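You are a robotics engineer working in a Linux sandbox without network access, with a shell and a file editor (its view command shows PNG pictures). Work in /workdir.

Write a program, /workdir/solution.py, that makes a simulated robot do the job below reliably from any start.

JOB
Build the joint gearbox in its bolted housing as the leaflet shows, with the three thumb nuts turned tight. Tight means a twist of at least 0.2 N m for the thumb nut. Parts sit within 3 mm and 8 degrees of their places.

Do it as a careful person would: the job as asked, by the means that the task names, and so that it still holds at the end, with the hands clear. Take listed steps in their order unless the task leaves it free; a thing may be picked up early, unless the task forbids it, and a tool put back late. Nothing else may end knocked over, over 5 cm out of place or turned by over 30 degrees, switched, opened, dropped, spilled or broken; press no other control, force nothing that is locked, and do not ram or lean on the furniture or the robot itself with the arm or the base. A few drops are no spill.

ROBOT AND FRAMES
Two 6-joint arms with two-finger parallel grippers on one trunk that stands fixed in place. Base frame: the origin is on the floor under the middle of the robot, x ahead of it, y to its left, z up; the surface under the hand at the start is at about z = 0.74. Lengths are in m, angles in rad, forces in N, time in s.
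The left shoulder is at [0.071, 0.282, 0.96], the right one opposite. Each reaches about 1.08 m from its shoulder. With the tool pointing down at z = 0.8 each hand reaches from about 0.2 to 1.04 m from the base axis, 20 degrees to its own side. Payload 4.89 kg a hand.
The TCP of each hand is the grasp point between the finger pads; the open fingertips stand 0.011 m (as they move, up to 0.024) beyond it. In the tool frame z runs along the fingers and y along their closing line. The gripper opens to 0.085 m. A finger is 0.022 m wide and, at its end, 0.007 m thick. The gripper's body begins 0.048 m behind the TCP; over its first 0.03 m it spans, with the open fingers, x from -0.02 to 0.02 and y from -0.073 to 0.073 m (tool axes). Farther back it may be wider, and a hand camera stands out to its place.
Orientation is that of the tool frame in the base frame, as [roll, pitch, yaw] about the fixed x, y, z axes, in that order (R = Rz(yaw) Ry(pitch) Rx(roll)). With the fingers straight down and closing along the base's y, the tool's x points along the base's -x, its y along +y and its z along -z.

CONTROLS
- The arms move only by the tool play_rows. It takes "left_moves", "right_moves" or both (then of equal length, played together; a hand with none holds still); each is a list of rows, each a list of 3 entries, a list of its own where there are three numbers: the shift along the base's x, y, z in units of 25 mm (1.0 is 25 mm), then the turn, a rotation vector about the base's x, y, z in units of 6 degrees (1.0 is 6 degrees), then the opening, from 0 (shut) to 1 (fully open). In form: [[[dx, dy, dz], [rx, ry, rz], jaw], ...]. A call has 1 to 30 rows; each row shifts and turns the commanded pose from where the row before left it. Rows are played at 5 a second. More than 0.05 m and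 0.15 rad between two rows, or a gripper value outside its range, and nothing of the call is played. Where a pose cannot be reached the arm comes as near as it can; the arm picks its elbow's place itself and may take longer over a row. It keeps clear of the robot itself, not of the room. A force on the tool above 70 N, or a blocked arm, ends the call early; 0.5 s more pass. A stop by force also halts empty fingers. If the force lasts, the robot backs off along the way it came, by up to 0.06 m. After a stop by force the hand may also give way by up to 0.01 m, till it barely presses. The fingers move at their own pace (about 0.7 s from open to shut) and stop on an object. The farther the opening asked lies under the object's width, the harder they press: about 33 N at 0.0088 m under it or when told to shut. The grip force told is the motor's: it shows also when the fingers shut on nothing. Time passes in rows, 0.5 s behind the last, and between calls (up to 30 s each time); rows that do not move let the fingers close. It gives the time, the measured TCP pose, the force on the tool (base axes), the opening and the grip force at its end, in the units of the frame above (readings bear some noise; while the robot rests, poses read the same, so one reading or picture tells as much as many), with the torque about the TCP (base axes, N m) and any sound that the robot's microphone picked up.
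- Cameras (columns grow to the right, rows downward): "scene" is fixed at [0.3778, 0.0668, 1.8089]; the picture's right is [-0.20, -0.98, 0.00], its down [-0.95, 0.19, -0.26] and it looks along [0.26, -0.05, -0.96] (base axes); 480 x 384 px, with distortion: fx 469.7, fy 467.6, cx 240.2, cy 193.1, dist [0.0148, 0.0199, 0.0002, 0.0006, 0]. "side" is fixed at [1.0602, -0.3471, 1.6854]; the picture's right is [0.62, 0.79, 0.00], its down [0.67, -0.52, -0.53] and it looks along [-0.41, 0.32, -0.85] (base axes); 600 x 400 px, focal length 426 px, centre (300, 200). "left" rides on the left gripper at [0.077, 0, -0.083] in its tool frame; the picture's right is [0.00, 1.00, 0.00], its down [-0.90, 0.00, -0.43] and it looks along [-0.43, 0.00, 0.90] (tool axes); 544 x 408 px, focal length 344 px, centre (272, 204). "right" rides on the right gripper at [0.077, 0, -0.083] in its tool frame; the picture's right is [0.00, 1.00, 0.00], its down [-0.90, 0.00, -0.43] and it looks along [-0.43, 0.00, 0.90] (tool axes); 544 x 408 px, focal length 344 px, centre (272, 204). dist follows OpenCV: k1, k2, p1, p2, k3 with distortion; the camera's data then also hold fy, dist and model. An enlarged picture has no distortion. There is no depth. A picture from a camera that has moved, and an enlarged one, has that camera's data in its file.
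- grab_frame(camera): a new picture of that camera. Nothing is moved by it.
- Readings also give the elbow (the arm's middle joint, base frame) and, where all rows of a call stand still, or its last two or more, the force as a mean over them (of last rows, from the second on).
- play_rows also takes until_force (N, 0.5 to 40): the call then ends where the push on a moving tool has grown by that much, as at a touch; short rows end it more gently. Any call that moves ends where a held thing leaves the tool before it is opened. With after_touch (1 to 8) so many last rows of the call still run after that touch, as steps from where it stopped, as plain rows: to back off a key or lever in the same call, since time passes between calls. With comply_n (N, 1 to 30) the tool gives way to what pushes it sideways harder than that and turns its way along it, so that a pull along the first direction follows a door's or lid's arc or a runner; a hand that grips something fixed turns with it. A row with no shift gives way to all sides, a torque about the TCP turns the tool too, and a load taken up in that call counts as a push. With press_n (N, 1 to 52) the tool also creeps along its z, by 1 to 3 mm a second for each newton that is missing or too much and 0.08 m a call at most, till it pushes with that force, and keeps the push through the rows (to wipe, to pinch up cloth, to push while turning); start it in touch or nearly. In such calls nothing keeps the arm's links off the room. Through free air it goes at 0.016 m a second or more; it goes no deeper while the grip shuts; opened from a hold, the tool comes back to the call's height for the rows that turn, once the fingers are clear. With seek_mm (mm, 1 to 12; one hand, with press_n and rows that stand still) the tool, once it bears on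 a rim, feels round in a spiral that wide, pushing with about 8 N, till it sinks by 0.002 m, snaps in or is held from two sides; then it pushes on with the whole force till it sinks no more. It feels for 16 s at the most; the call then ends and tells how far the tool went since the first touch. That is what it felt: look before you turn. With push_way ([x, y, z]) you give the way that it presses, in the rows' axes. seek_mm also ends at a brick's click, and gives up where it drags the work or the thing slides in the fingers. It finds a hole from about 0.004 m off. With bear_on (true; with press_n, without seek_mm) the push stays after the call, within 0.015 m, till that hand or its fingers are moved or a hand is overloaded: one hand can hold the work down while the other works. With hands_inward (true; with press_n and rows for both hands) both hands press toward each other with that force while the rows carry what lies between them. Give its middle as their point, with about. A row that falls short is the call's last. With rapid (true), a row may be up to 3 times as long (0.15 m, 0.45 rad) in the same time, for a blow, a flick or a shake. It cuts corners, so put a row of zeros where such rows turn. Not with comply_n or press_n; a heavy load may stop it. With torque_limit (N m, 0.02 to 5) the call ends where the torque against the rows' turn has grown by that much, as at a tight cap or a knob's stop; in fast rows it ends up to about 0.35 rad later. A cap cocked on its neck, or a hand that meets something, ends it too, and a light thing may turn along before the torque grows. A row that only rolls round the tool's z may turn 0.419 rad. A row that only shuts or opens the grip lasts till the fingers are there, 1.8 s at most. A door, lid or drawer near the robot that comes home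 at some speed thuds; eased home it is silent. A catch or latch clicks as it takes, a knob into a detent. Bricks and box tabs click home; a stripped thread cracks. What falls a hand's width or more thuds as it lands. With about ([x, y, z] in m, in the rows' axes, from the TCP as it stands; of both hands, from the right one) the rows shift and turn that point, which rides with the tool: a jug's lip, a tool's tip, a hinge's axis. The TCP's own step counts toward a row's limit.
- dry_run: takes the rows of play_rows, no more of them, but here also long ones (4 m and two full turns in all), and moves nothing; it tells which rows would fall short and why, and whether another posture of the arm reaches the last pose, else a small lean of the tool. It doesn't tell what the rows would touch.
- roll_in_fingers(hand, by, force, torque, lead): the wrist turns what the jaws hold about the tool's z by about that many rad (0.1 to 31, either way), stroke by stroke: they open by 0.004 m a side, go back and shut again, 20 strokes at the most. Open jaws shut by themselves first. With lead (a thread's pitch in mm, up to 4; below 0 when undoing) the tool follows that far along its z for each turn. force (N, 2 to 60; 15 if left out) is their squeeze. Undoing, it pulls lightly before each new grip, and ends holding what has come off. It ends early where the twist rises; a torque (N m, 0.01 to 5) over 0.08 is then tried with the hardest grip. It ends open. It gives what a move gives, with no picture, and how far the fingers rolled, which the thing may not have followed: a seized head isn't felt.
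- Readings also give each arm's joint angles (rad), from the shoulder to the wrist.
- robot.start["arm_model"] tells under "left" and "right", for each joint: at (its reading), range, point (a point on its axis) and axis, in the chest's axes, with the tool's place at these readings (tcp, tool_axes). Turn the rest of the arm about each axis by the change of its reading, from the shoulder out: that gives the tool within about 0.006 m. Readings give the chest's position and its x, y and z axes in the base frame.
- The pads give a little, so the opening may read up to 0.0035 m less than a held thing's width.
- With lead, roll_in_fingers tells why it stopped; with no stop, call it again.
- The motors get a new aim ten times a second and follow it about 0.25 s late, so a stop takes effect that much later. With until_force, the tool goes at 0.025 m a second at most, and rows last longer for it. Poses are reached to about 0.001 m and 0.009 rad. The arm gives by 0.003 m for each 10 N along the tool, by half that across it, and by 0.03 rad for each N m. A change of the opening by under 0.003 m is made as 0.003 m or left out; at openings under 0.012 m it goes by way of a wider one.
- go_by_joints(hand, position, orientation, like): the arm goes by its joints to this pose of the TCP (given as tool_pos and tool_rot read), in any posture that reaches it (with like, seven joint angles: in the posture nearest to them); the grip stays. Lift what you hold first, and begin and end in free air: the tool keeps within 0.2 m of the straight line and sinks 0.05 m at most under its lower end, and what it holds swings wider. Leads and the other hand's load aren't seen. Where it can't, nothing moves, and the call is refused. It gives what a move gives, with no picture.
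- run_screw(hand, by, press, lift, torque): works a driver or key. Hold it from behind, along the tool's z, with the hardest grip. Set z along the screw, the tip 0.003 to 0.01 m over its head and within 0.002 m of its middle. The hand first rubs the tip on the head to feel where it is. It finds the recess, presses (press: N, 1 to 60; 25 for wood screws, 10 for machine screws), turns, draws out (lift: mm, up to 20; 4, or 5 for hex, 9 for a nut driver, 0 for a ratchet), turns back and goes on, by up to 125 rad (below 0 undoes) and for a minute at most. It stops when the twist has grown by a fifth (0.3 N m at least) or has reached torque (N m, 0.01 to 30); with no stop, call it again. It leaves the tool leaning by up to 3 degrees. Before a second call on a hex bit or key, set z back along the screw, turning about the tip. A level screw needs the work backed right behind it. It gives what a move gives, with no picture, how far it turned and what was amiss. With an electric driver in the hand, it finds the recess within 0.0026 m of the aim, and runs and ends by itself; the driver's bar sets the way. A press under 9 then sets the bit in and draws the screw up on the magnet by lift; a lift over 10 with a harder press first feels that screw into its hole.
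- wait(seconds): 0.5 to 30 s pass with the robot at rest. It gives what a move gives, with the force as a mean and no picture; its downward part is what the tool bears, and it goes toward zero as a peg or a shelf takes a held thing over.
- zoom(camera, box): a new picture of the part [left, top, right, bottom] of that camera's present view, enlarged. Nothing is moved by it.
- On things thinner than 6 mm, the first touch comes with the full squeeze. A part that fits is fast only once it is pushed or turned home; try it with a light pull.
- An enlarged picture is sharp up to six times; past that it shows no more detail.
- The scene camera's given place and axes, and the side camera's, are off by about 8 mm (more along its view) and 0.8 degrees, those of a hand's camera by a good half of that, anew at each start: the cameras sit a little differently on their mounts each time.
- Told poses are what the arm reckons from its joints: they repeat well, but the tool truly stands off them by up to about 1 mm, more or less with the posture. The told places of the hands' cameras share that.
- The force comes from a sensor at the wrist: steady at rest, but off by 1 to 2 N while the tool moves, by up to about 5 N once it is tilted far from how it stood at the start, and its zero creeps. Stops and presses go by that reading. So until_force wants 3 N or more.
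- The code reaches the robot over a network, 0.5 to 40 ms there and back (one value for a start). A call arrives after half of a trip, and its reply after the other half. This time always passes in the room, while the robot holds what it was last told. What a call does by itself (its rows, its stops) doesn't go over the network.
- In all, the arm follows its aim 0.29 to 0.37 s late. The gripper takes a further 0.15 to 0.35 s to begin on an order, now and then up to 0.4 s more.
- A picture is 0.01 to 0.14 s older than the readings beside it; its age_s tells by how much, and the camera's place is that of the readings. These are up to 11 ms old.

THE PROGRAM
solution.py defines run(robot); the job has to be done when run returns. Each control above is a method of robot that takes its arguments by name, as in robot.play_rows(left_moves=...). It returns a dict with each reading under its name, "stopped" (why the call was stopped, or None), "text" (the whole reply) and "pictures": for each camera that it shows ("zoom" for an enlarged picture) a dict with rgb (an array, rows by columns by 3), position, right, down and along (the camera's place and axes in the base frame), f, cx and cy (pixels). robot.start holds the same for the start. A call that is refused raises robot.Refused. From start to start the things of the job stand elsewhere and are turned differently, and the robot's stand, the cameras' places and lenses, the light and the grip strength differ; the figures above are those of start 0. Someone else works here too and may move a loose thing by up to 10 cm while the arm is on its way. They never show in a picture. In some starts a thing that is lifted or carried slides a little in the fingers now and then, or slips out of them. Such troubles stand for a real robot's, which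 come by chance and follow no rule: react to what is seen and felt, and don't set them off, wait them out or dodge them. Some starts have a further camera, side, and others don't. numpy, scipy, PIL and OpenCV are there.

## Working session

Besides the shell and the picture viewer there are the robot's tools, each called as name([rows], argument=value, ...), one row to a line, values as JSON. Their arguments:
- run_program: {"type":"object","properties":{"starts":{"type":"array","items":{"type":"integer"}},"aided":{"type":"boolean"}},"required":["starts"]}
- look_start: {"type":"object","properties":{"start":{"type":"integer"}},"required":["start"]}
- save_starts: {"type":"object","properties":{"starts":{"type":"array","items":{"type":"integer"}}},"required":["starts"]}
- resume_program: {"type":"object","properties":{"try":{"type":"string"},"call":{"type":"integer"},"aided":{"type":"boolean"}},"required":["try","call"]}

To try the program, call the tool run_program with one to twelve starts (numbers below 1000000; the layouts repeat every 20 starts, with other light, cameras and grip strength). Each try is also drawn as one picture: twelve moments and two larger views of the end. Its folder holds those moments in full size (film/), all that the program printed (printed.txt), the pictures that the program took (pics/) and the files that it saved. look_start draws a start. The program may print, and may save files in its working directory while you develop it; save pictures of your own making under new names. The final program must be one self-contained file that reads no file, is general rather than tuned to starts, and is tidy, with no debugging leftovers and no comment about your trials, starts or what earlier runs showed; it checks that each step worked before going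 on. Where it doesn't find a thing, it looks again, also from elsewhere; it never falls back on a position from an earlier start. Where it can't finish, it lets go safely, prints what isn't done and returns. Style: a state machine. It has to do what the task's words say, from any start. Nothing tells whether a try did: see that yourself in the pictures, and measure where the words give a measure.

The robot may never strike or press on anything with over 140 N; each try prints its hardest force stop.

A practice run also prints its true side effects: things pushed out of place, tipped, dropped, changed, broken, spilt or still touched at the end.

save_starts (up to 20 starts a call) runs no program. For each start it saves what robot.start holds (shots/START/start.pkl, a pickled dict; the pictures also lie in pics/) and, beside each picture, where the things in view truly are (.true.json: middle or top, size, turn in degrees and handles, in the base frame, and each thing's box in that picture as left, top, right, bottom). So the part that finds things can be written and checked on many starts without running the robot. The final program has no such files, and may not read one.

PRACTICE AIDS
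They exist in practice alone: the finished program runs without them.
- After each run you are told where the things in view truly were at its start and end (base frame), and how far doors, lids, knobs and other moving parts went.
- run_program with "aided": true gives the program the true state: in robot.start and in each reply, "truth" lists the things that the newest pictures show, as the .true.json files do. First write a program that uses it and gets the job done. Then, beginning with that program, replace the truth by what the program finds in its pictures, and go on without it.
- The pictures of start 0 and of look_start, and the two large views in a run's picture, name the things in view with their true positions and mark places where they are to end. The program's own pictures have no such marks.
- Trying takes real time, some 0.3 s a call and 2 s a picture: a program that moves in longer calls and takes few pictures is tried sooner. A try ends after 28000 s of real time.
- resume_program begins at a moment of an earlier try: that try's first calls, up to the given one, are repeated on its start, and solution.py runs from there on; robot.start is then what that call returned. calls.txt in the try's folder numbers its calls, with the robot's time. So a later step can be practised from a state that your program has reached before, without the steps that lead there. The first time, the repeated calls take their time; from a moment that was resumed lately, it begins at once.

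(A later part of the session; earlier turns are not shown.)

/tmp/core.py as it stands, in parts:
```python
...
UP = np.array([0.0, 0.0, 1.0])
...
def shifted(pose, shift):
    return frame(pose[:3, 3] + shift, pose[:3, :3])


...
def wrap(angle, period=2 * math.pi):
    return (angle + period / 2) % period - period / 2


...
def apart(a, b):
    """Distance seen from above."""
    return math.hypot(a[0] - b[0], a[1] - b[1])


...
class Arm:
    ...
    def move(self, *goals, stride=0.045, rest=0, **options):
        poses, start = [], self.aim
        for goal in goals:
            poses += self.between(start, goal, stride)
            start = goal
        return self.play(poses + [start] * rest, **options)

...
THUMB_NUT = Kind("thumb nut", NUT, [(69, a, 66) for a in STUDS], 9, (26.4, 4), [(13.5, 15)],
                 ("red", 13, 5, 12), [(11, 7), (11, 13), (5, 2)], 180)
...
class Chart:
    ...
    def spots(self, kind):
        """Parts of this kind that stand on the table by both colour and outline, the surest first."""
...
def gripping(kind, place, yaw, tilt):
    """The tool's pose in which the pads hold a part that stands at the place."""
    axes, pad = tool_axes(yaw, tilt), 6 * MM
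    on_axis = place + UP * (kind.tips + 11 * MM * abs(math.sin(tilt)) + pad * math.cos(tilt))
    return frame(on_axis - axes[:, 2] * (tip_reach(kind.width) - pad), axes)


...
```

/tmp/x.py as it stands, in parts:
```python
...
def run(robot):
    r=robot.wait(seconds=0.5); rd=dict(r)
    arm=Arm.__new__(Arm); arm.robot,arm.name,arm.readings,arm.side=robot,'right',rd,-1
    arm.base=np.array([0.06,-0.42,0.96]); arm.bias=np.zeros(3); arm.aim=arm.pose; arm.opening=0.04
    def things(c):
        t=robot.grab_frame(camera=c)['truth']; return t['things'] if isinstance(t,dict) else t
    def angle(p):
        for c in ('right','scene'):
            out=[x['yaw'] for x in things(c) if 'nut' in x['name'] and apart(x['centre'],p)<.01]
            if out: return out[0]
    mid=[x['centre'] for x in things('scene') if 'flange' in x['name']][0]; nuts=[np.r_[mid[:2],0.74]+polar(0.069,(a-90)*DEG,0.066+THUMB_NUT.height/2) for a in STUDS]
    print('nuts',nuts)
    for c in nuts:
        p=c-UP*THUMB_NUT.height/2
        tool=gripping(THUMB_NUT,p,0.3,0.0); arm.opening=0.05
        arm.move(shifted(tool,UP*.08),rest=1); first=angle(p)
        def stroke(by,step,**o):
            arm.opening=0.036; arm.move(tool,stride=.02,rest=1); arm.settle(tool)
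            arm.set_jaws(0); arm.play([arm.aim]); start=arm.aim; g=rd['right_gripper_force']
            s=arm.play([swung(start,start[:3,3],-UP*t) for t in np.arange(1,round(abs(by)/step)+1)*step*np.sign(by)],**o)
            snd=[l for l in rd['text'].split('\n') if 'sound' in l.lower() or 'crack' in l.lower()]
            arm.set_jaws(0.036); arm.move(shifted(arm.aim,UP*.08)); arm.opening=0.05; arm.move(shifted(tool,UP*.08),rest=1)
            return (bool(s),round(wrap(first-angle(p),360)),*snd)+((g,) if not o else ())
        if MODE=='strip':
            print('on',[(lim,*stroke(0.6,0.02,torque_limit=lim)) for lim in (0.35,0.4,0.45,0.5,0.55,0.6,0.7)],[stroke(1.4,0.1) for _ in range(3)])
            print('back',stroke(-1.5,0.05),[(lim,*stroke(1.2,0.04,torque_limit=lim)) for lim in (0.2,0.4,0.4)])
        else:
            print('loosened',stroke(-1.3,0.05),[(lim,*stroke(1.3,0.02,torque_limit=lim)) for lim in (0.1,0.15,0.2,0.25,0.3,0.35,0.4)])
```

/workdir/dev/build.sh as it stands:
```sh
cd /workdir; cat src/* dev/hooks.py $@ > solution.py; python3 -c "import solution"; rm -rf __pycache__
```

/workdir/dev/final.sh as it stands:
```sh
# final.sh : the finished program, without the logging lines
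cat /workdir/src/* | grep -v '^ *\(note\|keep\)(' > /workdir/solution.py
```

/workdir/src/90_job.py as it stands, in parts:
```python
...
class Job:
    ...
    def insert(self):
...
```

run_program(starts=[37,40,34,33])

```text
start 37: the program ran to its end; ended at 1308 s after 498 calls; force stops 0; side effects: none; picture: runs/042_start37/film.png
truly, at the start (base frame, m): ring pin middle [0.5, -0.015, 0.76], turned 128.0 degrees; ring pin middle [0.567, 0.282, 0.76], turned -161.0 degrees; ring pin middle [0.663, 0.363, 0.76], turned 111.0 degrees; ring pin middle [0.683, 0.431, 0.76], turned 131.0 degrees; ring pin middle [0.551, 0.236, 0.76], turned 59.0 degrees; ring pin middle [0.553, -0.159, 0.76], turned -159.0 degrees; ring pin middle [0.765, 0.054, 0.76], turned 29.0 degrees; ring pin middle [0.527, 0.389, 0.76], turned 174.0 degrees; ring pin middle [0.446, 0.217, 0.76], turned 134.0 degrees; cam middle [0.524, 0.195, 0.75], turned -168.0 degrees; lobed disc middle [0.507, 0.091, 0.749], turned 145.0 degrees; output flange middle [0.477, -0.209, 0.764], turned -118.0 degrees; gearbox cover middle [0.673, -0.159, 0.749], turned -100.0 degrees; spacer middle [0.585, -0.294, 0.754], turned -132.0 degrees; spacer middle [0.482, -0.077, 0.754], turned -13.0 degrees; spacer middle [0.853, -0.169, 0.754], turned 84.0 degrees
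truly, at the end (base frame, m): ring pin middle [0.619, 0.013, 0.78], turned 138.0 degrees; ring pin middle [0.634, 0.095, 0.78], turned -141.0 degrees; ring pin middle [0.697, 0.041, 0.78], turned 62.0 degrees; ring pin middle [0.65, 0.002, 0.78], turned 92.0 degrees; ring pin middle [0.692, 0.074, 0.78], turned 49.0 degrees; ring pin middle [0.681, 0.013, 0.78], turned -149.0 degrees; ring pin middle [0.602, 0.042, 0.78], turned 89.0 degrees; ring pin middle [0.666, 0.095, 0.78], turned 144.0 degrees; ring pin middle [0.609, 0.074, 0.78], turned 124.0 degrees; cam middle [0.65, 0.047, 0.782], turned -90.0 degrees; lobed disc middle [0.65, 0.047, 0.781], turned 90.0 degrees; output flange middle [0.65, 0.05, 0.798], turned -90.0 degrees; gearbox cover middle [0.651, 0.062, 0.809], turned -90.0 degrees; spacer middle [0.59, 0.015, 0.786], turned -102.0 degrees; spacer middle [0.71, 0.016, 0.786], turned 116.0 degrees; spacer middle [0.65, 0.119, 0.786], turned 163.0 degrees
Trouble in pick: the spacer is not where it was
The gearbox is built, and its thumb nuts are tight.

start 40: the program ran to its end; ended at 1149 s after 462 calls; force stops 0; side effects: none; picture: runs/042_start40/film.png
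truly, at the start (base frame, m): ring pin middle [0.787, 0.213, 0.76], turned 29.0 degrees; ring pin middle [0.568, 0.257, 0.76], turned -90.0 degrees; ring pin middle [0.481, -0.04, 0.76], turned 114.0 degrees; ring pin middle [0.443, 0.076, 0.76], turned 147.0 degrees; ring pin middle [0.665, 0.105, 0.76], turned -1.0 degrees; ring pin middle [0.753, 0.116, 0.76], turned 57.0 degrees; ring pin middle [0.754, 0.014, 0.76], turned 117.0 degrees; ring pin middle [0.58, 0.172, 0.76], turned -147.0 degrees; ring pin middle [0.703, 0.348, 0.76], turned -87.0 degrees; cam middle [0.539, -0.112, 0.75], turned -124.0 degrees; lobed disc middle [0.623, 0.344, 0.749], turned 177.0 degrees; output flange middle [0.643, -0.402, 0.764], turned -98.0 degrees; gearbox cover middle [0.65, -0.208, 0.749], turned -172.0 degrees; spacer middle [0.518, -0.194, 0.754], turned 18.0 degrees; spacer middle [0.448, -0.332, 0.754], turned -4.0 degrees; spacer middle [0.669, -0.325, 0.754], turned -123.0 degrees
truly, at the end (base frame, m): ring pin middle [0.698, -0.009, 0.78], turned -11.0 degrees; ring pin middle [0.667, 0.045, 0.78], turned -110.0 degrees; ring pin middle [0.619, -0.037, 0.78], turned 124.0 degrees; ring pin middle [0.609, 0.024, 0.78], turned 147.0 degrees; ring pin middle [0.603, -0.009, 0.78], turned -1.0 degrees; ring pin middle [0.65, -0.048, 0.78], turned 47.0 degrees; ring pin middle [0.681, -0.037, 0.78], turned 146.0 degrees; ring pin middle [0.633, 0.045, 0.78], turned -117.0 degrees; ring pin middle [0.692, 0.024, 0.78], turned -117.0 degrees; cam middle [0.65, -0.003, 0.782], turned -90.0 degrees; lobed disc middle [0.65, -0.003, 0.781], turned 90.0 degrees; output flange middle [0.65, 0.0, 0.798], turned -45.0 degrees; gearbox cover middle [0.66, -0.006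, 0.809], turned 150.0 degrees; spacer middle [0.71, -0.035, 0.786], turned -22.0 degrees; spacer middle [0.59, -0.034, 0.786], turned 36.0 degrees; spacer middle [0.65, 0.069, 0.786], turned -33.0 degrees
The gearbox is built, and its thumb nuts are tight.

start 34: the program ran to its end; ended at 1141 s after 471 calls; force stops 0; side effects: none; picture: runs/042_start34/film.png
truly, at the start (base frame, m): ring pin middle [0.558, 0.504, 0.76], turned 34.0 degrees; ring pin middle [0.74, 0.214, 0.76], turned -56.0 degrees; ring pin middle [0.749, 0.427, 0.76], turned 36.0 degrees; ring pin middle [0.771, 0.364, 0.76], turned -39.0 degrees; ring pin middle [0.523, 0.227, 0.76], turned 173.0 degrees; ring pin middle [0.647, -0.002, 0.76], turned 39.0 degrees; ring pin middle [0.558, 0.28, 0.76], turned 118.0 degrees; ring pin middle [0.75, 0.153, 0.76], turned 64.0 degrees; ring pin middle [0.522, 0.289, 0.76], turned -15.0 degrees; cam middle [0.507, 0.177, 0.75], turned -63.0 degrees; lobed disc middle [0.531, 0.377, 0.749], turned 50.0 degrees; output flange middle [0.501, 0.085, 0.764], turned 46.0 degrees; gearbox cover middle [0.671, -0.146, 0.748], turned 99.0 degrees; spacer middle [0.78, -0.041, 0.754], turned 92.0 degrees; spacer middle [0.563, -0.079, 0.754], turned 82.0 degrees; spacer middle [0.56, -0.203, 0.754], turned -121.0 degrees
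truly, at the end (base frame, m): ring pin middle [0.667, 0.145, 0.78], turned -16.0 degrees; ring pin middle [0.65, 0.052, 0.78], turned -66.0 degrees; ring pin middle [0.698, 0.092, 0.78], turned -14.0 degrees; ring pin middle [0.619, 0.063, 0.78], turned -69.0 degrees; ring pin middle [0.634, 0.145, 0.78], turned -167.0 degrees; ring pin middle [0.603, 0.091, 0.78], turned 39.0 degrees; ring pin middle [0.692, 0.124, 0.78], turned 108.0 degrees; ring pin middle [0.681, 0.063, 0.78], turned 94.0 degrees; ring pin middle [0.608, 0.124, 0.78], turned -35.0 degrees; cam middle [0.65, 0.097, 0.782], turned -90.0 degrees; lobed disc middle [0.651, 0.097, 0.781], turned -44.0 degrees; output flange middle [0.65, 0.1, 0.798], turned 45.0 degrees; gearbox cover middle [0.661, 0.093, 0.809], turned 150.0 degrees; spacer middle [0.65, 0.169, 0.786], turned 161.0 degrees; spacer middle [0.59, 0.065, 0.786], turned 141.0 degrees; spacer middle [0.71, 0.066, 0.786], turned -161.0 degrees
The gearbox is built, and its thumb nuts are tight.

start 33: the program ran to its end; ended at 1133 s after 462 calls; force stops 0; side effects: none; picture: runs/042_start33/film.png
truly, at the start (base frame, m): ring pin middle [0.481, 0.212, 0.76], turned 29.0 degrees; ring pin middle [0.602, 0.411, 0.76], turned 100.0 degrees; ring pin middle [0.442, 0.416, 0.76], turned -28.0 degrees; ring pin middle [0.701, 0.443, 0.76], turned -68.0 degrees; ring pin middle [0.629, 0.271, 0.76], turned 156.0 degrees; ring pin middle [0.489, 0.046, 0.76], turned -25.0 degrees; ring pin middle [0.7, 0.249, 0.76], turned -57.0 degrees; ring pin middle [0.811, 0.273, 0.76], turned -28.0 degrees; ring pin middle [0.85, 0.431, 0.76], turned 159.0 degrees; cam middle [0.48, 0.152, 0.75], turned -81.0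 degrees; lobed disc middle [0.593, 0.523, 0.749], turned 121.0 degrees; output flange middle [0.778, 0.173, 0.764], turned 133.0 degrees; gearbox cover middle [0.719, -0.088, 0.749], turned 70.0 degrees; spacer middle [0.616, -0.259, 0.754], turned 134.0 degrees; spacer middle [0.918, -0.155, 0.754], turned -77.0 degrees; spacer middle [0.505, -0.066, 0.754], turned -170.0 degrees
truly, at the end (base frame, m): ring pin middle [0.634, 0.195, 0.78], turned 49.0 degrees; ring pin middle [0.667, 0.195, 0.78], turned 59.0 degrees; ring pin middle [0.608, 0.174, 0.78], turned -58.0 degrees; ring pin middle [0.698, 0.142, 0.78], turned -128.0 degrees; ring pin middle [0.691, 0.174, 0.78], turned 146.0 degrees; ring pin middle [0.619, 0.113, 0.78], turned -15.0 degrees; ring pin middle [0.65, 0.102, 0.78], turned -97.0 degrees; ring pin middle [0.681, 0.113, 0.78], turned 2.0 degrees; ring pin middle [0.603, 0.142, 0.78], turned 69.0 degrees; cam middle [0.65, 0.147, 0.782], turned -91.0 degrees; lobed disc middle [0.65, 0.147, 0.781], turned 0.0 degrees; output flange middle [0.65, 0.15, 0.798], turned 135.0 degrees; gearbox cover middle [0.64, 0.145, 0.809], turned 30.0 degrees; spacer middle [0.71, 0.116, 0.786], turned 105.0 degrees; spacer middle [0.65, 0.22, 0.786], turned -107.0 degrees; spacer middle [0.59, 0.115, 0.786], turned -100.0 degrees
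The gearbox is built, and its thumb nuts are tight.
```

```bash
cd /workdir; for s in 37 40 34 33; do echo == $s $(tail -1 runs/042_start$s/calls.txt); grep -h "^roll\|^twist" runs/042_start$s/log.txt | cut -c1-130; done
python3 - <<'EOF'
s=open('dev/twist3.py').read()
s=s.replace("            if out: return out[0]\n","            if out: return out[0]\n        return float('nan')\n")
s=s.replace("round(wrap(first-angle(p),360))","float(np.round(wrap(first-angle(p),360))) if np.isfinite(first) else None")
open('dev/twist3.py','w').write(s)
EOF
grep -n "^def wrap" -A3 src/*.py; (echo; echo "MODE='m'"; cat dev/twist3.py) > /tmp/x.py; sh dev/build.sh /tmp/x.py
```

```text
== 37 498 1308.2 s play_rows
roll ['fingers rolled: 18.326', 'strokes: 7'] [0.03 0.52 3.92]
twist 0.23  20.5 25.9
roll ['fingers rolled: 17.802', 'strokes: 7'] [0.34 0.62 2.12]
twist 0.23  20.9 26.3
roll ['fingers rolled: 6.772', 'strokes: 8', 'stopped: the twist at the wrist rose to the torque asked for'] [ 0.55 -0.06  2.12]
twist 0.23 stopped in row 3 (right hand): the torque grew by the amount asked; th 20.7 26.3
twist 0.4  20.4 26.3
roll ['fingers rolled: 17.453', 'strokes: 7'] [0.15 0.75 4.07]
twist 0.23  20.8 26.6
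roll ['fingers rolled: 16.93', 'strokes: 6'] [-0.85 -0.59  2.47]
twist 0.23  20.2 26.6
roll ['fingers rolled: 6.528', 'strokes: 7', 'stopped: the twist at the wrist rose to the torque asked for'] [ 0.53 -0.1   2.17]
twist 0.23 stopped in row 3 (right hand): the torque grew by the amount asked; th 20.6 26.6
twist 0.4  21.0 26.3
roll ['fingers rolled: 19.373', 'strokes: 7'] [-0.07  0.33  3.57]
twist 0.23  21.1 25.9
roll ['fingers rolled: 18.588', 'strokes: 9'] [ 0.55 -0.52 -0.12]
twist 0.23 stopped in row 8 (right hand): the torque grew by the amount asked; th 20.8 25.9
twist 0.4  20.9 25.9
== 40 462 1149.2 s play_rows
roll ['fingers rolled: 18.5', 'strokes: 7'] [0.21 0.2  3.21]
twist 0.23  36.7 26.7
roll ['fingers rolled: 17.977', 'strokes: 7'] [0.57 0.82 1.91]
twist 0.23 stopped in row 13 (right hand): the torque grew by the amount asked; t 36.7 26.1
twist 0.4 stopped in row 9 (right hand): the torque grew by the amount asked; th 37.1 26.1
roll ['fingers rolled: 17.453', 'strokes: 7'] [0.26 0.23 3.38]
twist 0.23  37.0 26.7
roll ['fingers rolled: 16.93', 'strokes: 6'] [ 0.24  0.74 -0.22]
twist 0.23  36.7 26.7
roll ['fingers rolled: 1.78', 'strokes: 3', 'stopped: the twist at the wrist rose to the torque asked for'] [ 0.23  0.08 -0.72]
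twist 0.23 stopped in row 5 (right hand): the torque grew by the amount asked; th 37.0 26.1
twist 0.4 stopped in row 6 (right hand): the torque grew by the amount asked; th 36.5 26.4
roll ['fingers rolled: 19.373', 'strokes: 7'] [ 0.08 -0.06  3.19]
twist 0.23  36.7 26.7
roll ['fingers rolled: 17.401', 'strokes: 8', 'stopped: the twist at the wrist rose to the torque asked for'] [-0.08  0.17  0.89]
twist 0.23 stopped in row 4 (right hand): the torque grew by the amount asked; th 37.1 26.1
twist 0.4 stopped in row 5 (right hand): the torque grew by the amount asked; th 36.6 26.4
== 34 471 1140.9 s play_rows
roll ['fingers rolled: 18.326', 'strokes: 7'] [-0.59  0.07  6.36]
twist 0.23  43.6 26.9
roll ['fingers rolled: 17.802', 'strokes: 7'] [-0.59 -0.04  4.46]
twist 0.23  43.5 25.9
roll ['fingers rolled: 2.461', 'strokes: 4', 'stopped: the twist at the wrist rose to the torque asked for'] [-0.16  0.43  3.66]
twist 0.23 stopped in row 3 (right hand): the torque grew by the amount asked; th 43.4 25.9
twist 0.4 stopped in row 4 (right hand): the torque grew by the amount asked; th 43.9 25.9
roll ['fingers rolled: 17.453', 'strokes: 7'] [-1.18 -0.93  4.71]
twist 0.23  44.0 26.4
roll ['fingers rolled: 16.93', 'strokes: 6'] [-0.49  0.32  1.9 ]
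twist 0.23  43.9 26.9
roll ['fingers rolled: 1.798', 'strokes: 3', 'stopped: the twist at the wrist rose to the torque asked for'] [-0.45  0.3   1.6 ]
twist 0.23 stopped in row 2 (right hand): the torque grew by the amount asked; th 44.0 26.9
twist 0.4 stopped in row 3 (right hand): the torque grew by the amount asked; th 43.0 26.4
roll ['fingers rolled: 19.199', 'strokes: 7'] [-0.08  0.69  2.96]
twist 0.23  43.8 26.9
roll ['fingers rolled: 17.959', 'strokes: 8', 'stopped: the twist at the wrist rose to the torque asked for'] [-0.65  0.45  0.66]
twist 0.23 stopped in row 3 (right hand): the torque grew by the amount asked; th 44.0 26.9
twist 0.4 stopped in row 3 (right hand): the torque grew by the amount asked; th 44.0 26.9
== 33 462 1132.8 s play_rows
roll ['fingers rolled: 18.326', 'strokes: 7'] [-0.42 -0.1   4.02]
twist 0.23  25.8 26.9
roll ['fingers rolled: 17.802', 'strokes: 7'] [-0.25 -0.18  2.81]
twist 0.23 stopped in row 12 (right hand): the torque grew by the amount asked; t 25.5 26.9
twist 0.4  25.5 26.9
roll ['fingers rolled: 17.279', 'strokes: 7'] [-0.67 -0.55  3.11]
twist 0.23  26.1 26.9
roll ['fingers rolled: 16.755', 'strokes: 6'] [0.29 1.57 0.41]
twist 0.23  25.5 26.2
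roll ['fingers rolled: 7.243', 'strokes: 7'] [-0.13  0.47 -0.49]
twist 0.23 stopped in row 5 (right hand): the torque grew by the amount asked; th 25.4 26.2
twist 0.4  26.0 26.9
roll ['fingers rolled: 19.199', 'strokes: 7'] [-0.29 -0.23  3.07]
twist 0.23  25.5 26.9
roll ['fingers rolled: 17.75', 'strokes: 8', 'stopped: the twist at the wrist rose to the torque asked for'] [-0.82  0.41  0.67]
twist 0.23 stopped in row 3 (right hand): the torque grew by the amount asked; th 25.7 26.9
twist 0.4  25.7 25.9
src/10_geometry.py:77:def wrap(angle, period=2 * math.pi):
src/10_geometry.py-78-    return (angle + period / 2) % period - period / 2
src/10_geometry.py-79-
src/10_geometry.py-80-
```

resume_program(try="042_start40", call=462, aided=true)

```text
start 40: the program ran to its end; ended at 1483 s after 191 calls; force stops 0; side effects: none; picture: runs/043_start40/film.png
truly, at the start (base frame, m): ring pin middle [0.787, 0.213, 0.76], turned 29.0 degrees; ring pin middle [0.568, 0.257, 0.76], turned -90.0 degrees; ring pin middle [0.481, -0.04, 0.76], turned 114.0 degrees; ring pin middle [0.443, 0.076, 0.76], turned 147.0 degrees; ring pin middle [0.665, 0.105, 0.76], turned -1.0 degrees; ring pin middle [0.753, 0.116, 0.76], turned 57.0 degrees; ring pin middle [0.754, 0.014, 0.76], turned 117.0 degrees; ring pin middle [0.58, 0.172, 0.76], turned -147.0 degrees; ring pin middle [0.703, 0.348, 0.76], turned -87.0 degrees; cam middle [0.539, -0.112, 0.75], turned -124.0 degrees; lobed disc middle [0.623, 0.344, 0.749], turned 177.0 degrees; output flange middle [0.643, -0.402, 0.764], turned -98.0 degrees; gearbox cover middle [0.65, -0.208, 0.749], turned -172.0 degrees; spacer middle [0.518, -0.194, 0.754], turned 18.0 degrees; spacer middle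 [0.448, -0.332, 0.754], turned -4.0 degrees; spacer middle [0.669, -0.325, 0.754], turned -123.0 degrees
truly, at the end (base frame, m): ring pin middle [0.698, -0.009, 0.78], turned -11.0 degrees; ring pin middle [0.667, 0.045, 0.78], turned -110.0 degrees; ring pin middle [0.619, -0.037, 0.78], turned 124.0 degrees; ring pin middle [0.609, 0.024, 0.78], turned 147.0 degrees; ring pin middle [0.603, -0.009, 0.78], turned -1.0 degrees; ring pin middle [0.65, -0.048, 0.78], turned 47.0 degrees; ring pin middle [0.681, -0.037, 0.78], turned 146.0 degrees; ring pin middle [0.633, 0.045, 0.78], turned -117.0 degrees; ring pin middle [0.692, 0.024, 0.78], turned -117.0 degrees; cam middle [0.65, -0.003, 0.782], turned -90.0 degrees; lobed disc middle [0.65, -0.003, 0.781], turned 90.0 degrees; output flange middle [0.65, 0.0, 0.798], turned -45.0 degrees; gearbox cover middle [0.66, -0.006, 0.809], turned 150.0 degrees; spacer middle [0.71, -0.035, 0.786], turned -22.0 degrees; spacer middle [0.59, -0.034, 0.786], turned 36.0 degrees; spacer middle [0.65, 0.069, 0.786], turned -33.0 degrees
nuts [array([ 0.70975575, -0.0345    ,  0.8135    ]), array([0.65  , 0.069 , 0.8135]), array([ 0.59024425, -0.0345    ,  0.8135    ])]
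loosened (False, None, 36.8) [(0.1, True, None), (0.15, True, None), (0.2, True, None), (0.25, True, None), (0.3, True, None), (0.35, True, None), (0.4, True, None)]
loosened (False, None, 36.7) [(0.1, True, None), (0.15, True, None), (0.2, True, None), (0.25, True, None), (0.3, True, None), (0.35, True, None), (0.4, True, None)]
loosened (False, None, 36.8) [(0.1, True, None), (0.15, True, None), (0.2, True, None), (0.25, True, None), (0.3, True, None), (0.35, True, None), (0.4, True, None)]
```

resume_program(try="042_start37", call=498, aided=true)

```text
start 37: the program ran to its end; ended at 1733 s after 201 calls; force stops 0; side effects: none; picture: runs/044_start37/film.png
truly, at the start (base frame, m): ring pin middle [0.5, -0.015, 0.76], turned 128.0 degrees; ring pin middle [0.567, 0.282, 0.76], turned -161.0 degrees; ring pin middle [0.663, 0.363, 0.76], turned 111.0 degrees; ring pin middle [0.683, 0.431, 0.76], turned 131.0 degrees; ring pin middle [0.551, 0.236, 0.76], turned 59.0 degrees; ring pin middle [0.553, -0.159, 0.76], turned -159.0 degrees; ring pin middle [0.765, 0.054, 0.76], turned 29.0 degrees; ring pin middle [0.527, 0.389, 0.76], turned 174.0 degrees; ring pin middle [0.446, 0.217, 0.76], turned 134.0 degrees; cam middle [0.524, 0.195, 0.75], turned -168.0 degrees; lobed disc middle [0.507, 0.091, 0.749], turned 145.0 degrees; output flange middle [0.477, -0.209, 0.764], turned -118.0 degrees; gearbox cover middle [0.673, -0.159, 0.749], turned -100.0 degrees; spacer middle [0.585, -0.294, 0.754], turned -132.0 degrees; spacer middle [0.482, -0.077, 0.754], turned -13.0 degrees; spacer middle [0.853, -0.169, 0.754], turned 84.0 degrees
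truly, at the end (base frame, m): ring pin middle [0.619, 0.013, 0.78], turned 138.0 degrees; ring pin middle [0.634, 0.095, 0.78], turned -141.0 degrees; ring pin middle [0.697, 0.041, 0.78], turned 62.0 degrees; ring pin middle [0.65, 0.002, 0.78], turned 92.0 degrees; ring pin middle [0.692, 0.074, 0.78], turned 49.0 degrees; ring pin middle [0.681, 0.013, 0.78], turned -149.0 degrees; ring pin middle [0.602, 0.042, 0.78], turned 89.0 degrees; ring pin middle [0.666, 0.095, 0.78], turned 144.0 degrees; ring pin middle [0.609, 0.074, 0.78], turned 124.0 degrees; cam middle [0.65, 0.047, 0.782], turned -90.0 degrees; lobed disc middle [0.65, 0.047, 0.781], turned 90.0 degrees; output flange middle [0.65, 0.05, 0.798], turned -90.0 degrees; gearbox cover middle [0.651, 0.062, 0.809], turned -90.0 degrees; spacer middle [0.59, 0.015, 0.786], turned -102.0 degrees; spacer middle [0.71, 0.016, 0.786], turned 116.0 degrees; spacer middle [0.65, 0.119, 0.786], turned 163.0 degrees
nuts [array([0.70975575, 0.0155    , 0.8135    ]), array([0.65  , 0.119 , 0.8135]), array([0.59024425, 0.0155    , 0.8135    ])]
loosened (False, None, 20.4) [(0.1, True, None), (0.15, True, None), (0.2, True, None), (0.25, True, None), (0.3, True, None), (0.35, False, None), (0.4, False, None)]
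loosened (False, None, 21.0) [(0.1, True, None), (0.15, True, None), (0.2, True, None), (0.25, False, None), (0.3, True, None), (0.35, False, None), (0.4, False, None)]
loosened (False, None, 20.6) [(0.1, True, None), (0.15, True, None), (0.2, True, None), (0.25, True, None), (0.3, True, None), (0.35, False, None), (0.4, False, None)]
```

resume_program(try="042_start33", call=462, aided=true)

```text
start 33: the program ran to its end; ended at 1534 s after 197 calls; force stops 0; side effects: none; picture: runs/045_start33/film.png
truly, at the start (base frame, m): ring pin middle [0.481, 0.212, 0.76], turned 29.0 degrees; ring pin middle [0.602, 0.411, 0.76], turned 100.0 degrees; ring pin middle [0.442, 0.416, 0.76], turned -28.0 degrees; ring pin middle [0.701, 0.443, 0.76], turned -68.0 degrees; ring pin middle [0.629, 0.271, 0.76], turned 156.0 degrees; ring pin middle [0.489, 0.046, 0.76], turned -25.0 degrees; ring pin middle [0.7, 0.249, 0.76], turned -57.0 degrees; ring pin middle [0.811, 0.273, 0.76], turned -28.0 degrees; ring pin middle [0.85, 0.431, 0.76], turned 159.0 degrees; cam middle [0.48, 0.152, 0.75], turned -81.0 degrees; lobed disc middle [0.593, 0.523, 0.749], turned 121.0 degrees; output flange middle [0.778, 0.173, 0.764], turned 133.0 degrees; gearbox cover middle [0.719, -0.088, 0.749], turned 70.0 degrees; spacer middle [0.616, -0.259, 0.754], turned 134.0 degrees; spacer middle [0.918, -0.155, 0.754], turned -77.0 degrees; spacer middle [0.505, -0.066, 0.754], turned -170.0 degrees
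truly, at the end (base frame, m): ring pin middle [0.634, 0.195, 0.78], turned 49.0 degrees; ring pin middle [0.667, 0.195, 0.78], turned 59.0 degrees; ring pin middle [0.608, 0.174, 0.78], turned -58.0 degrees; ring pin middle [0.698, 0.142, 0.78], turned -128.0 degrees; ring pin middle [0.691, 0.174, 0.78], turned 146.0 degrees; ring pin middle [0.619, 0.113, 0.78], turned -15.0 degrees; ring pin middle [0.65, 0.102, 0.78], turned -97.0 degrees; ring pin middle [0.681, 0.113, 0.78], turned 2.0 degrees; ring pin middle [0.603, 0.142, 0.78], turned 69.0 degrees; cam middle [0.65, 0.147, 0.782], turned -91.0 degrees; lobed disc middle [0.65, 0.147, 0.781], turned 0.0 degrees; output flange middle [0.65, 0.15, 0.798], turned 135.0 degrees; gearbox cover middle [0.64, 0.145, 0.809], turned 30.0 degrees; spacer middle [0.71, 0.116, 0.786], turned 105.0 degrees; spacer middle [0.65, 0.219, 0.786], turned -107.0 degrees; spacer middle [0.59, 0.115, 0.786], turned -100.0 degrees
nuts [array([0.70975575, 0.1155    , 0.8135    ]), array([0.65  , 0.219 , 0.8135]), array([0.59024425, 0.1155    , 0.8135    ])]
loosened (False, None, 25.9) [(0.1, True, None), (0.15, True, None), (0.2, True, None), (0.25, True, None), (0.3, True, None), (0.35, False, None), (0.4, False, None)]
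loosened (False, None, 25.8) [(0.1, True, None), (0.15, True, None), (0.2, True, None), (0.25, True, None), (0.3, True, None), (0.35, False, None), (0.4, False, None)]
loosened (False, None, 25.9) [(0.1, True, None), (0.15, True, None), (0.2, True, None), (0.25, True, None), (0.3, True, None), (0.35, False, None), (0.4, False, None)]
```

```bash
cd /workdir; python3 - <<'EOF'
s=open('dev/twist3.py').read()
a=s.index("    def angle(p):"); b=s.index("    mid=")
s=s[:a]+'''    spots=[(dx,dy,yaw) for dx,dy in ((0,0),(-.05,0),(-.1,0),(-.05,.05),(-.05,-.05)) for yaw in (0.3,-0.7,1.3)]
    def angle(p):
        for spot in list(spots):
            arm.move(gripping(THUMB_NUT,np.r_[mid[0]+spot[0],mid[1]+spot[1],0.89],spot[2],0.0),rest=1)
            for c in ('right','scene'):
                out=[x['yaw'] for x in things(c) if 'nut' in x['name'] and apart(x['centre'],p)<.01]
                if out:
                    spots.remove(spot); spots.insert(0,spot); arm.move(shifted(tool,UP*.08)); return out[0]
        arm.move(shifted(tool,UP*.08)); return float('nan')
'''+s[b:]
s=s.replace("arm.move(shifted(tool,UP*.08),rest=1); first=angle(p)","arm.move(shifted(tool,UP*.08),rest=1); first=angle(p)\n        if not np.isfinite(first): print('not listed'); continue")
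open('dev/twist3.py','w').write(s)
EOF
(echo; echo "MODE='m'"; cat dev/twist3.py) > /tmp/x.py; sh dev/build.sh /tmp/x.py
```

```text
(no output)
```

resume_program(try="042_start40", call=462, aided=true)

```text
start 40: the program ran to its end; ended at 1551 s after 270 calls; force stops 0; side effects: none; picture: runs/046_start40/film.png
truly, at the start (base frame, m): ring pin middle [0.787, 0.213, 0.76], turned 29.0 degrees; ring pin middle [0.568, 0.257, 0.76], turned -90.0 degrees; ring pin middle [0.481, -0.04, 0.76], turned 114.0 degrees; ring pin middle [0.443, 0.076, 0.76], turned 147.0 degrees; ring pin middle [0.665, 0.105, 0.76], turned -1.0 degrees; ring pin middle [0.753, 0.116, 0.76], turned 57.0 degrees; ring pin middle [0.754, 0.014, 0.76], turned 117.0 degrees; ring pin middle [0.58, 0.172, 0.76], turned -147.0 degrees; ring pin middle [0.703, 0.348, 0.76], turned -87.0 degrees; cam middle [0.539, -0.112, 0.75], turned -124.0 degrees; lobed disc middle [0.623, 0.344, 0.749], turned 177.0 degrees; output flange middle [0.643, -0.402, 0.764], turned -98.0 degrees; gearbox cover middle [0.65, -0.208, 0.749], turned -172.0 degrees; spacer middle [0.518, -0.194, 0.754], turned 18.0 degrees; spacer middle [0.448, -0.332, 0.754], turned -4.0 degrees; spacer middle [0.669, -0.325, 0.754], turned -123.0 degrees
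truly, at the end (base frame, m): ring pin middle [0.609, 0.024, 0.78], turned 147.0 degrees; ring pin middle [0.603, -0.009, 0.78], turned -1.0 degrees; ring pin middle [0.633, 0.045, 0.78], turned -117.0 degrees; lobed disc middle [0.65, -0.003, 0.781], turned 90.0 degrees; output flange middle [0.65, 0.0, 0.798], turned -45.0 degrees; gearbox cover middle [0.66, -0.006, 0.809], turned 150.0 degrees; spacer middle [0.71, -0.035, 0.786], turned -22.0 degrees; spacer middle [0.59, -0.034, 0.786], turned 36.0 degrees; spacer middle [0.65, 0.069, 0.786], turned -33.0 degrees; thumb nut middle [0.59, -0.034, 0.814], turned 141.0 degrees; thumb nut middle [0.65, 0.069, 0.814], turned 177.0 degrees; thumb nut middle [0.71, -0.034, 0.814], turned -58.0 degrees; pin holder middle [0.68, 0.2, 0.747], turned -90.0 degrees; leaflet middle [0.933, 0.067, 0.873], turned -87.0 degrees
nuts [array([ 0.70975575, -0.0345    ,  0.8135    ]), array([0.65  , 0.069 , 0.8135]), array([ 0.59024425, -0.0345    ,  0.8135    ])]
loosened (False, -74.0, 37.2) [(0.1, True, -26.0), (0.15, True, -25.0), (0.2, True, -22.0), (0.25, True, -17.0), (0.3, True, -11.0), (0.35, True, -8.0), (0.4, True, -6.0)]
loosened (False, -74.0, 36.7) [(0.1, True, -24.0), (0.15, True, -23.0), (0.2, True, -18.0), (0.25, True, -10.0), (0.3, True, -7.0), (0.35, True, -5.0), (0.4, True, -1.0)]
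loosened (False, -54.0, 36.9) [(0.1, True, -29.0), (0.15, True, -22.0), (0.2, True, -17.0), (0.25, True, -7.0), (0.3, True, -6.0), (0.35, True, -2.0), (0.4, True, 0.0)]
```

resume_program(try="042_start37", call=498, aided=true)

```text
start 37: the program ran to its end; ended at 1777 s after 271 calls; force stops 0; side effects: none; picture: runs/047_start37/film.png
truly, at the start (base frame, m): ring pin middle [0.5, -0.015, 0.76], turned 128.0 degrees; ring pin middle [0.567, 0.282, 0.76], turned -161.0 degrees; ring pin middle [0.663, 0.363, 0.76], turned 111.0 degrees; ring pin middle [0.683, 0.431, 0.76], turned 131.0 degrees; ring pin middle [0.551, 0.236, 0.76], turned 59.0 degrees; ring pin middle [0.553, -0.159, 0.76], turned -159.0 degrees; ring pin middle [0.765, 0.054, 0.76], turned 29.0 degrees; ring pin middle [0.527, 0.389, 0.76], turned 174.0 degrees; ring pin middle [0.446, 0.217, 0.76], turned 134.0 degrees; cam middle [0.524, 0.195, 0.75], turned -168.0 degrees; lobed disc middle [0.507, 0.091, 0.749], turned 145.0 degrees; output flange middle [0.477, -0.209, 0.764], turned -118.0 degrees; gearbox cover middle [0.673, -0.159, 0.749], turned -100.0 degrees; spacer middle [0.585, -0.294, 0.754], turned -132.0 degrees; spacer middle [0.482, -0.077, 0.754], turned -13.0 degrees; spacer middle [0.853, -0.169, 0.754], turned 84.0 degrees
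truly, at the end (base frame, m): ring pin middle [0.619, 0.013, 0.78], turned 138.0 degrees; ring pin middle [0.634, 0.095, 0.78], turned -141.0 degrees; ring pin middle [0.602, 0.042, 0.78], turned 89.0 degrees; ring pin middle [0.609, 0.074, 0.78], turned 124.0 degrees; lobed disc middle [0.65, 0.047, 0.781], turned 90.0 degrees; output flange middle [0.65, 0.05, 0.798], turned -90.0 degrees; gearbox cover middle [0.651, 0.062, 0.809], turned -90.0 degrees; spacer middle [0.59, 0.015, 0.786], turned -102.0 degrees; spacer middle [0.71, 0.016, 0.786], turned 116.0 degrees; spacer middle [0.65, 0.119, 0.786], turned 163.0 degrees; thumb nut middle [0.71, 0.016, 0.814], turned -73.0 degrees; thumb nut middle [0.65, 0.119, 0.814], turned -100.0 degrees; thumb nut middle [0.59, 0.016, 0.814], turned 98.0 degrees; pin holder middle [0.68, 0.25, 0.747], turned -90.0 degrees; leaflet middle [0.955, 0.147, 0.873], turned -98.0 degrees
nuts [array([0.70975575, 0.0155    , 0.8135    ]), array([0.65  , 0.119 , 0.8135]), array([0.59024425, 0.0155    , 0.8135    ])]
loosened (False, -55.0, 20.6) [(0.1, True, -28.0), (0.15, True, -19.0), (0.2, True, -8.0), (0.25, True, -8.0), (0.3, True, -3.0), (0.35, True, -1.0), (0.4, False, 2.0)]
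loosened (False, -50.0, 21.0) [(0.1, True, -29.0), (0.15, True, -20.0), (0.2, True, -14.0), (0.25, True, -9.0), (0.3, True, -6.0), (0.35, False, 1.0), (0.4, False, 4.0)]
loosened (False, -60.0, 20.7) [(0.1, True, -15.0), (0.15, True, -15.0), (0.2, True, -9.0), (0.25, True, -5.0), (0.3, True, 0.0), (0.35, False, 5.0), (0.4, False, 7.0)]
```

resume_program(try="042_start33", call=462, aided=true)

```text
start 33: the program ran to its end; ended at 1579 s after 270 calls; force stops 0; side effects: none; picture: runs/048_start33/film.png
truly, at the start (base frame, m): ring pin middle [0.481, 0.212, 0.76], turned 29.0 degrees; ring pin middle [0.602, 0.411, 0.76], turned 100.0 degrees; ring pin middle [0.442, 0.416, 0.76], turned -28.0 degrees; ring pin middle [0.701, 0.443, 0.76], turned -68.0 degrees; ring pin middle [0.629, 0.271, 0.76], turned 156.0 degrees; ring pin middle [0.489, 0.046, 0.76], turned -25.0 degrees; ring pin middle [0.7, 0.249, 0.76], turned -57.0 degrees; ring pin middle [0.811, 0.273, 0.76], turned -28.0 degrees; ring pin middle [0.85, 0.431, 0.76], turned 159.0 degrees; cam middle [0.48, 0.152, 0.75], turned -81.0 degrees; lobed disc middle [0.593, 0.523, 0.749], turned 121.0 degrees; output flange middle [0.778, 0.173, 0.764], turned 133.0 degrees; gearbox cover middle [0.719, -0.088, 0.749], turned 70.0 degrees; spacer middle [0.616, -0.259, 0.754], turned 134.0 degrees; spacer middle [0.918, -0.155, 0.754], turned -77.0 degrees; spacer middle [0.505, -0.066, 0.754], turned -170.0 degrees
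truly, at the end (base frame, m): ring pin middle [0.634, 0.195, 0.78], turned 49.0 degrees; ring pin middle [0.608, 0.174, 0.78], turned -58.0 degrees; ring pin middle [0.619, 0.113, 0.78], turned -15.0 degrees; ring pin middle [0.65, 0.102, 0.78], turned -97.0 degrees; ring pin middle [0.681, 0.113, 0.78], turned 2.0 degrees; ring pin middle [0.603, 0.142, 0.78], turned 69.0 degrees; lobed disc middle [0.65, 0.147, 0.781], turned 0.0 degrees; output flange middle [0.65, 0.15, 0.798], turned 135.0 degrees; gearbox cover middle [0.64, 0.145, 0.809], turned 30.0 degrees; spacer middle [0.71, 0.116, 0.786], turned 105.0 degrees; spacer middle [0.65, 0.22, 0.786], turned -107.0 degrees; spacer middle [0.59, 0.115, 0.786], turned -100.0 degrees; thumb nut middle [0.65, 0.219, 0.814], turned 135.0 degrees; thumb nut middle [0.71, 0.116, 0.814], turned -92.0 degrees; thumb nut middle [0.59, 0.116, 0.814], turned 87.0 degrees; pin holder middle [0.68, 0.35, 0.747], turned -90.0 degrees
nuts [array([0.70975575, 0.1155    , 0.8135    ]), array([0.65  , 0.219 , 0.8135]), array([0.59024425, 0.1155    , 0.8135    ])]
loosened (False, -17.0, 25.7) [(0.1, True, -17.0), (0.15, True, -16.0), (0.2, True, -16.0), (0.25, True, -7.0), (0.3, True, -7.0), (0.35, True, -6.0), (0.4, False, -2.0)]
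loosened (False, -56.0, 26.1) [(0.1, True, -27.0), (0.15, True, -19.0), (0.2, True, -10.0), (0.25, True, -9.0), (0.3, True, -5.0), (0.35, False, 0.0), (0.4, False, 3.0)]
loosened (False, -71.0, 26.1) [(0.1, True, -18.0), (0.15, True, -17.0), (0.2, True, -13.0), (0.25, True, -9.0), (0.3, True, -1.0), (0.35, False, 3.0), (0.4, False, 6.0)]
```

```bash
cd /workdir; sh dev/final.sh; cp solution.py dev/final_v2.py; python3 -c "import solution"; rm -rf __pycache__; diff dev/final_v1.py solution.py; grep -n "note(\|keep(\|open(\|truth\|pickle" solution.py; python3 -m pyflakes solution.py 2>&1 | head
```

```text
1454c1454
< AIMED_TWIST, LEAST_TWIST = 0.3, 0.23  # N m; a weak grip slips on the knurl before the first is reached
---
> LEAST_TWIST, ROLL_TWIST, FIRM_TWIST = 0.23, 0.3, 0.4  # N m; a weak grip slips on the knurl short of the last
1585c1585
<         """Turns the nut on with the hardest grip. Gives whether the torque on the wrist rose to the twist."""
---
>         """Gives the nut one stroke with the hardest grip. Tells whether the torque on the wrist rose to the twist."""
1591a1592
>         arm.set_jaws(self.grasp.width + 2 * RELEASE_GAP)
1788c1789
<         """Runs the nut down stroke by stroke, till the wrist has felt it hold against enough twist."""
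---
>         """Runs the nut down till the wrist has felt it hold against enough twist, and gives it a firm last stroke."""
1790,1791c1791,1792
<         for _ in range(6):
<             reply = arm.call("roll_in_fingers", hand=arm.name, by=31, force=15, torque=AIMED_TWIST, lead=THREAD_PITCH)
---
>         for _ in range(8):
>             arm.call("roll_in_fingers", hand=arm.name, by=31, force=15, torque=ROLL_TWIST, lead=THREAD_PITCH)
1793c1794,1795
<             if "torque asked for" in (reply["stopped"] or "") or self.resists(LEAST_TWIST):
---
>             if self.resists(LEAST_TWIST):
>                 self.resists(FIRM_TWIST)
python3.13: No module named pyflakes
```

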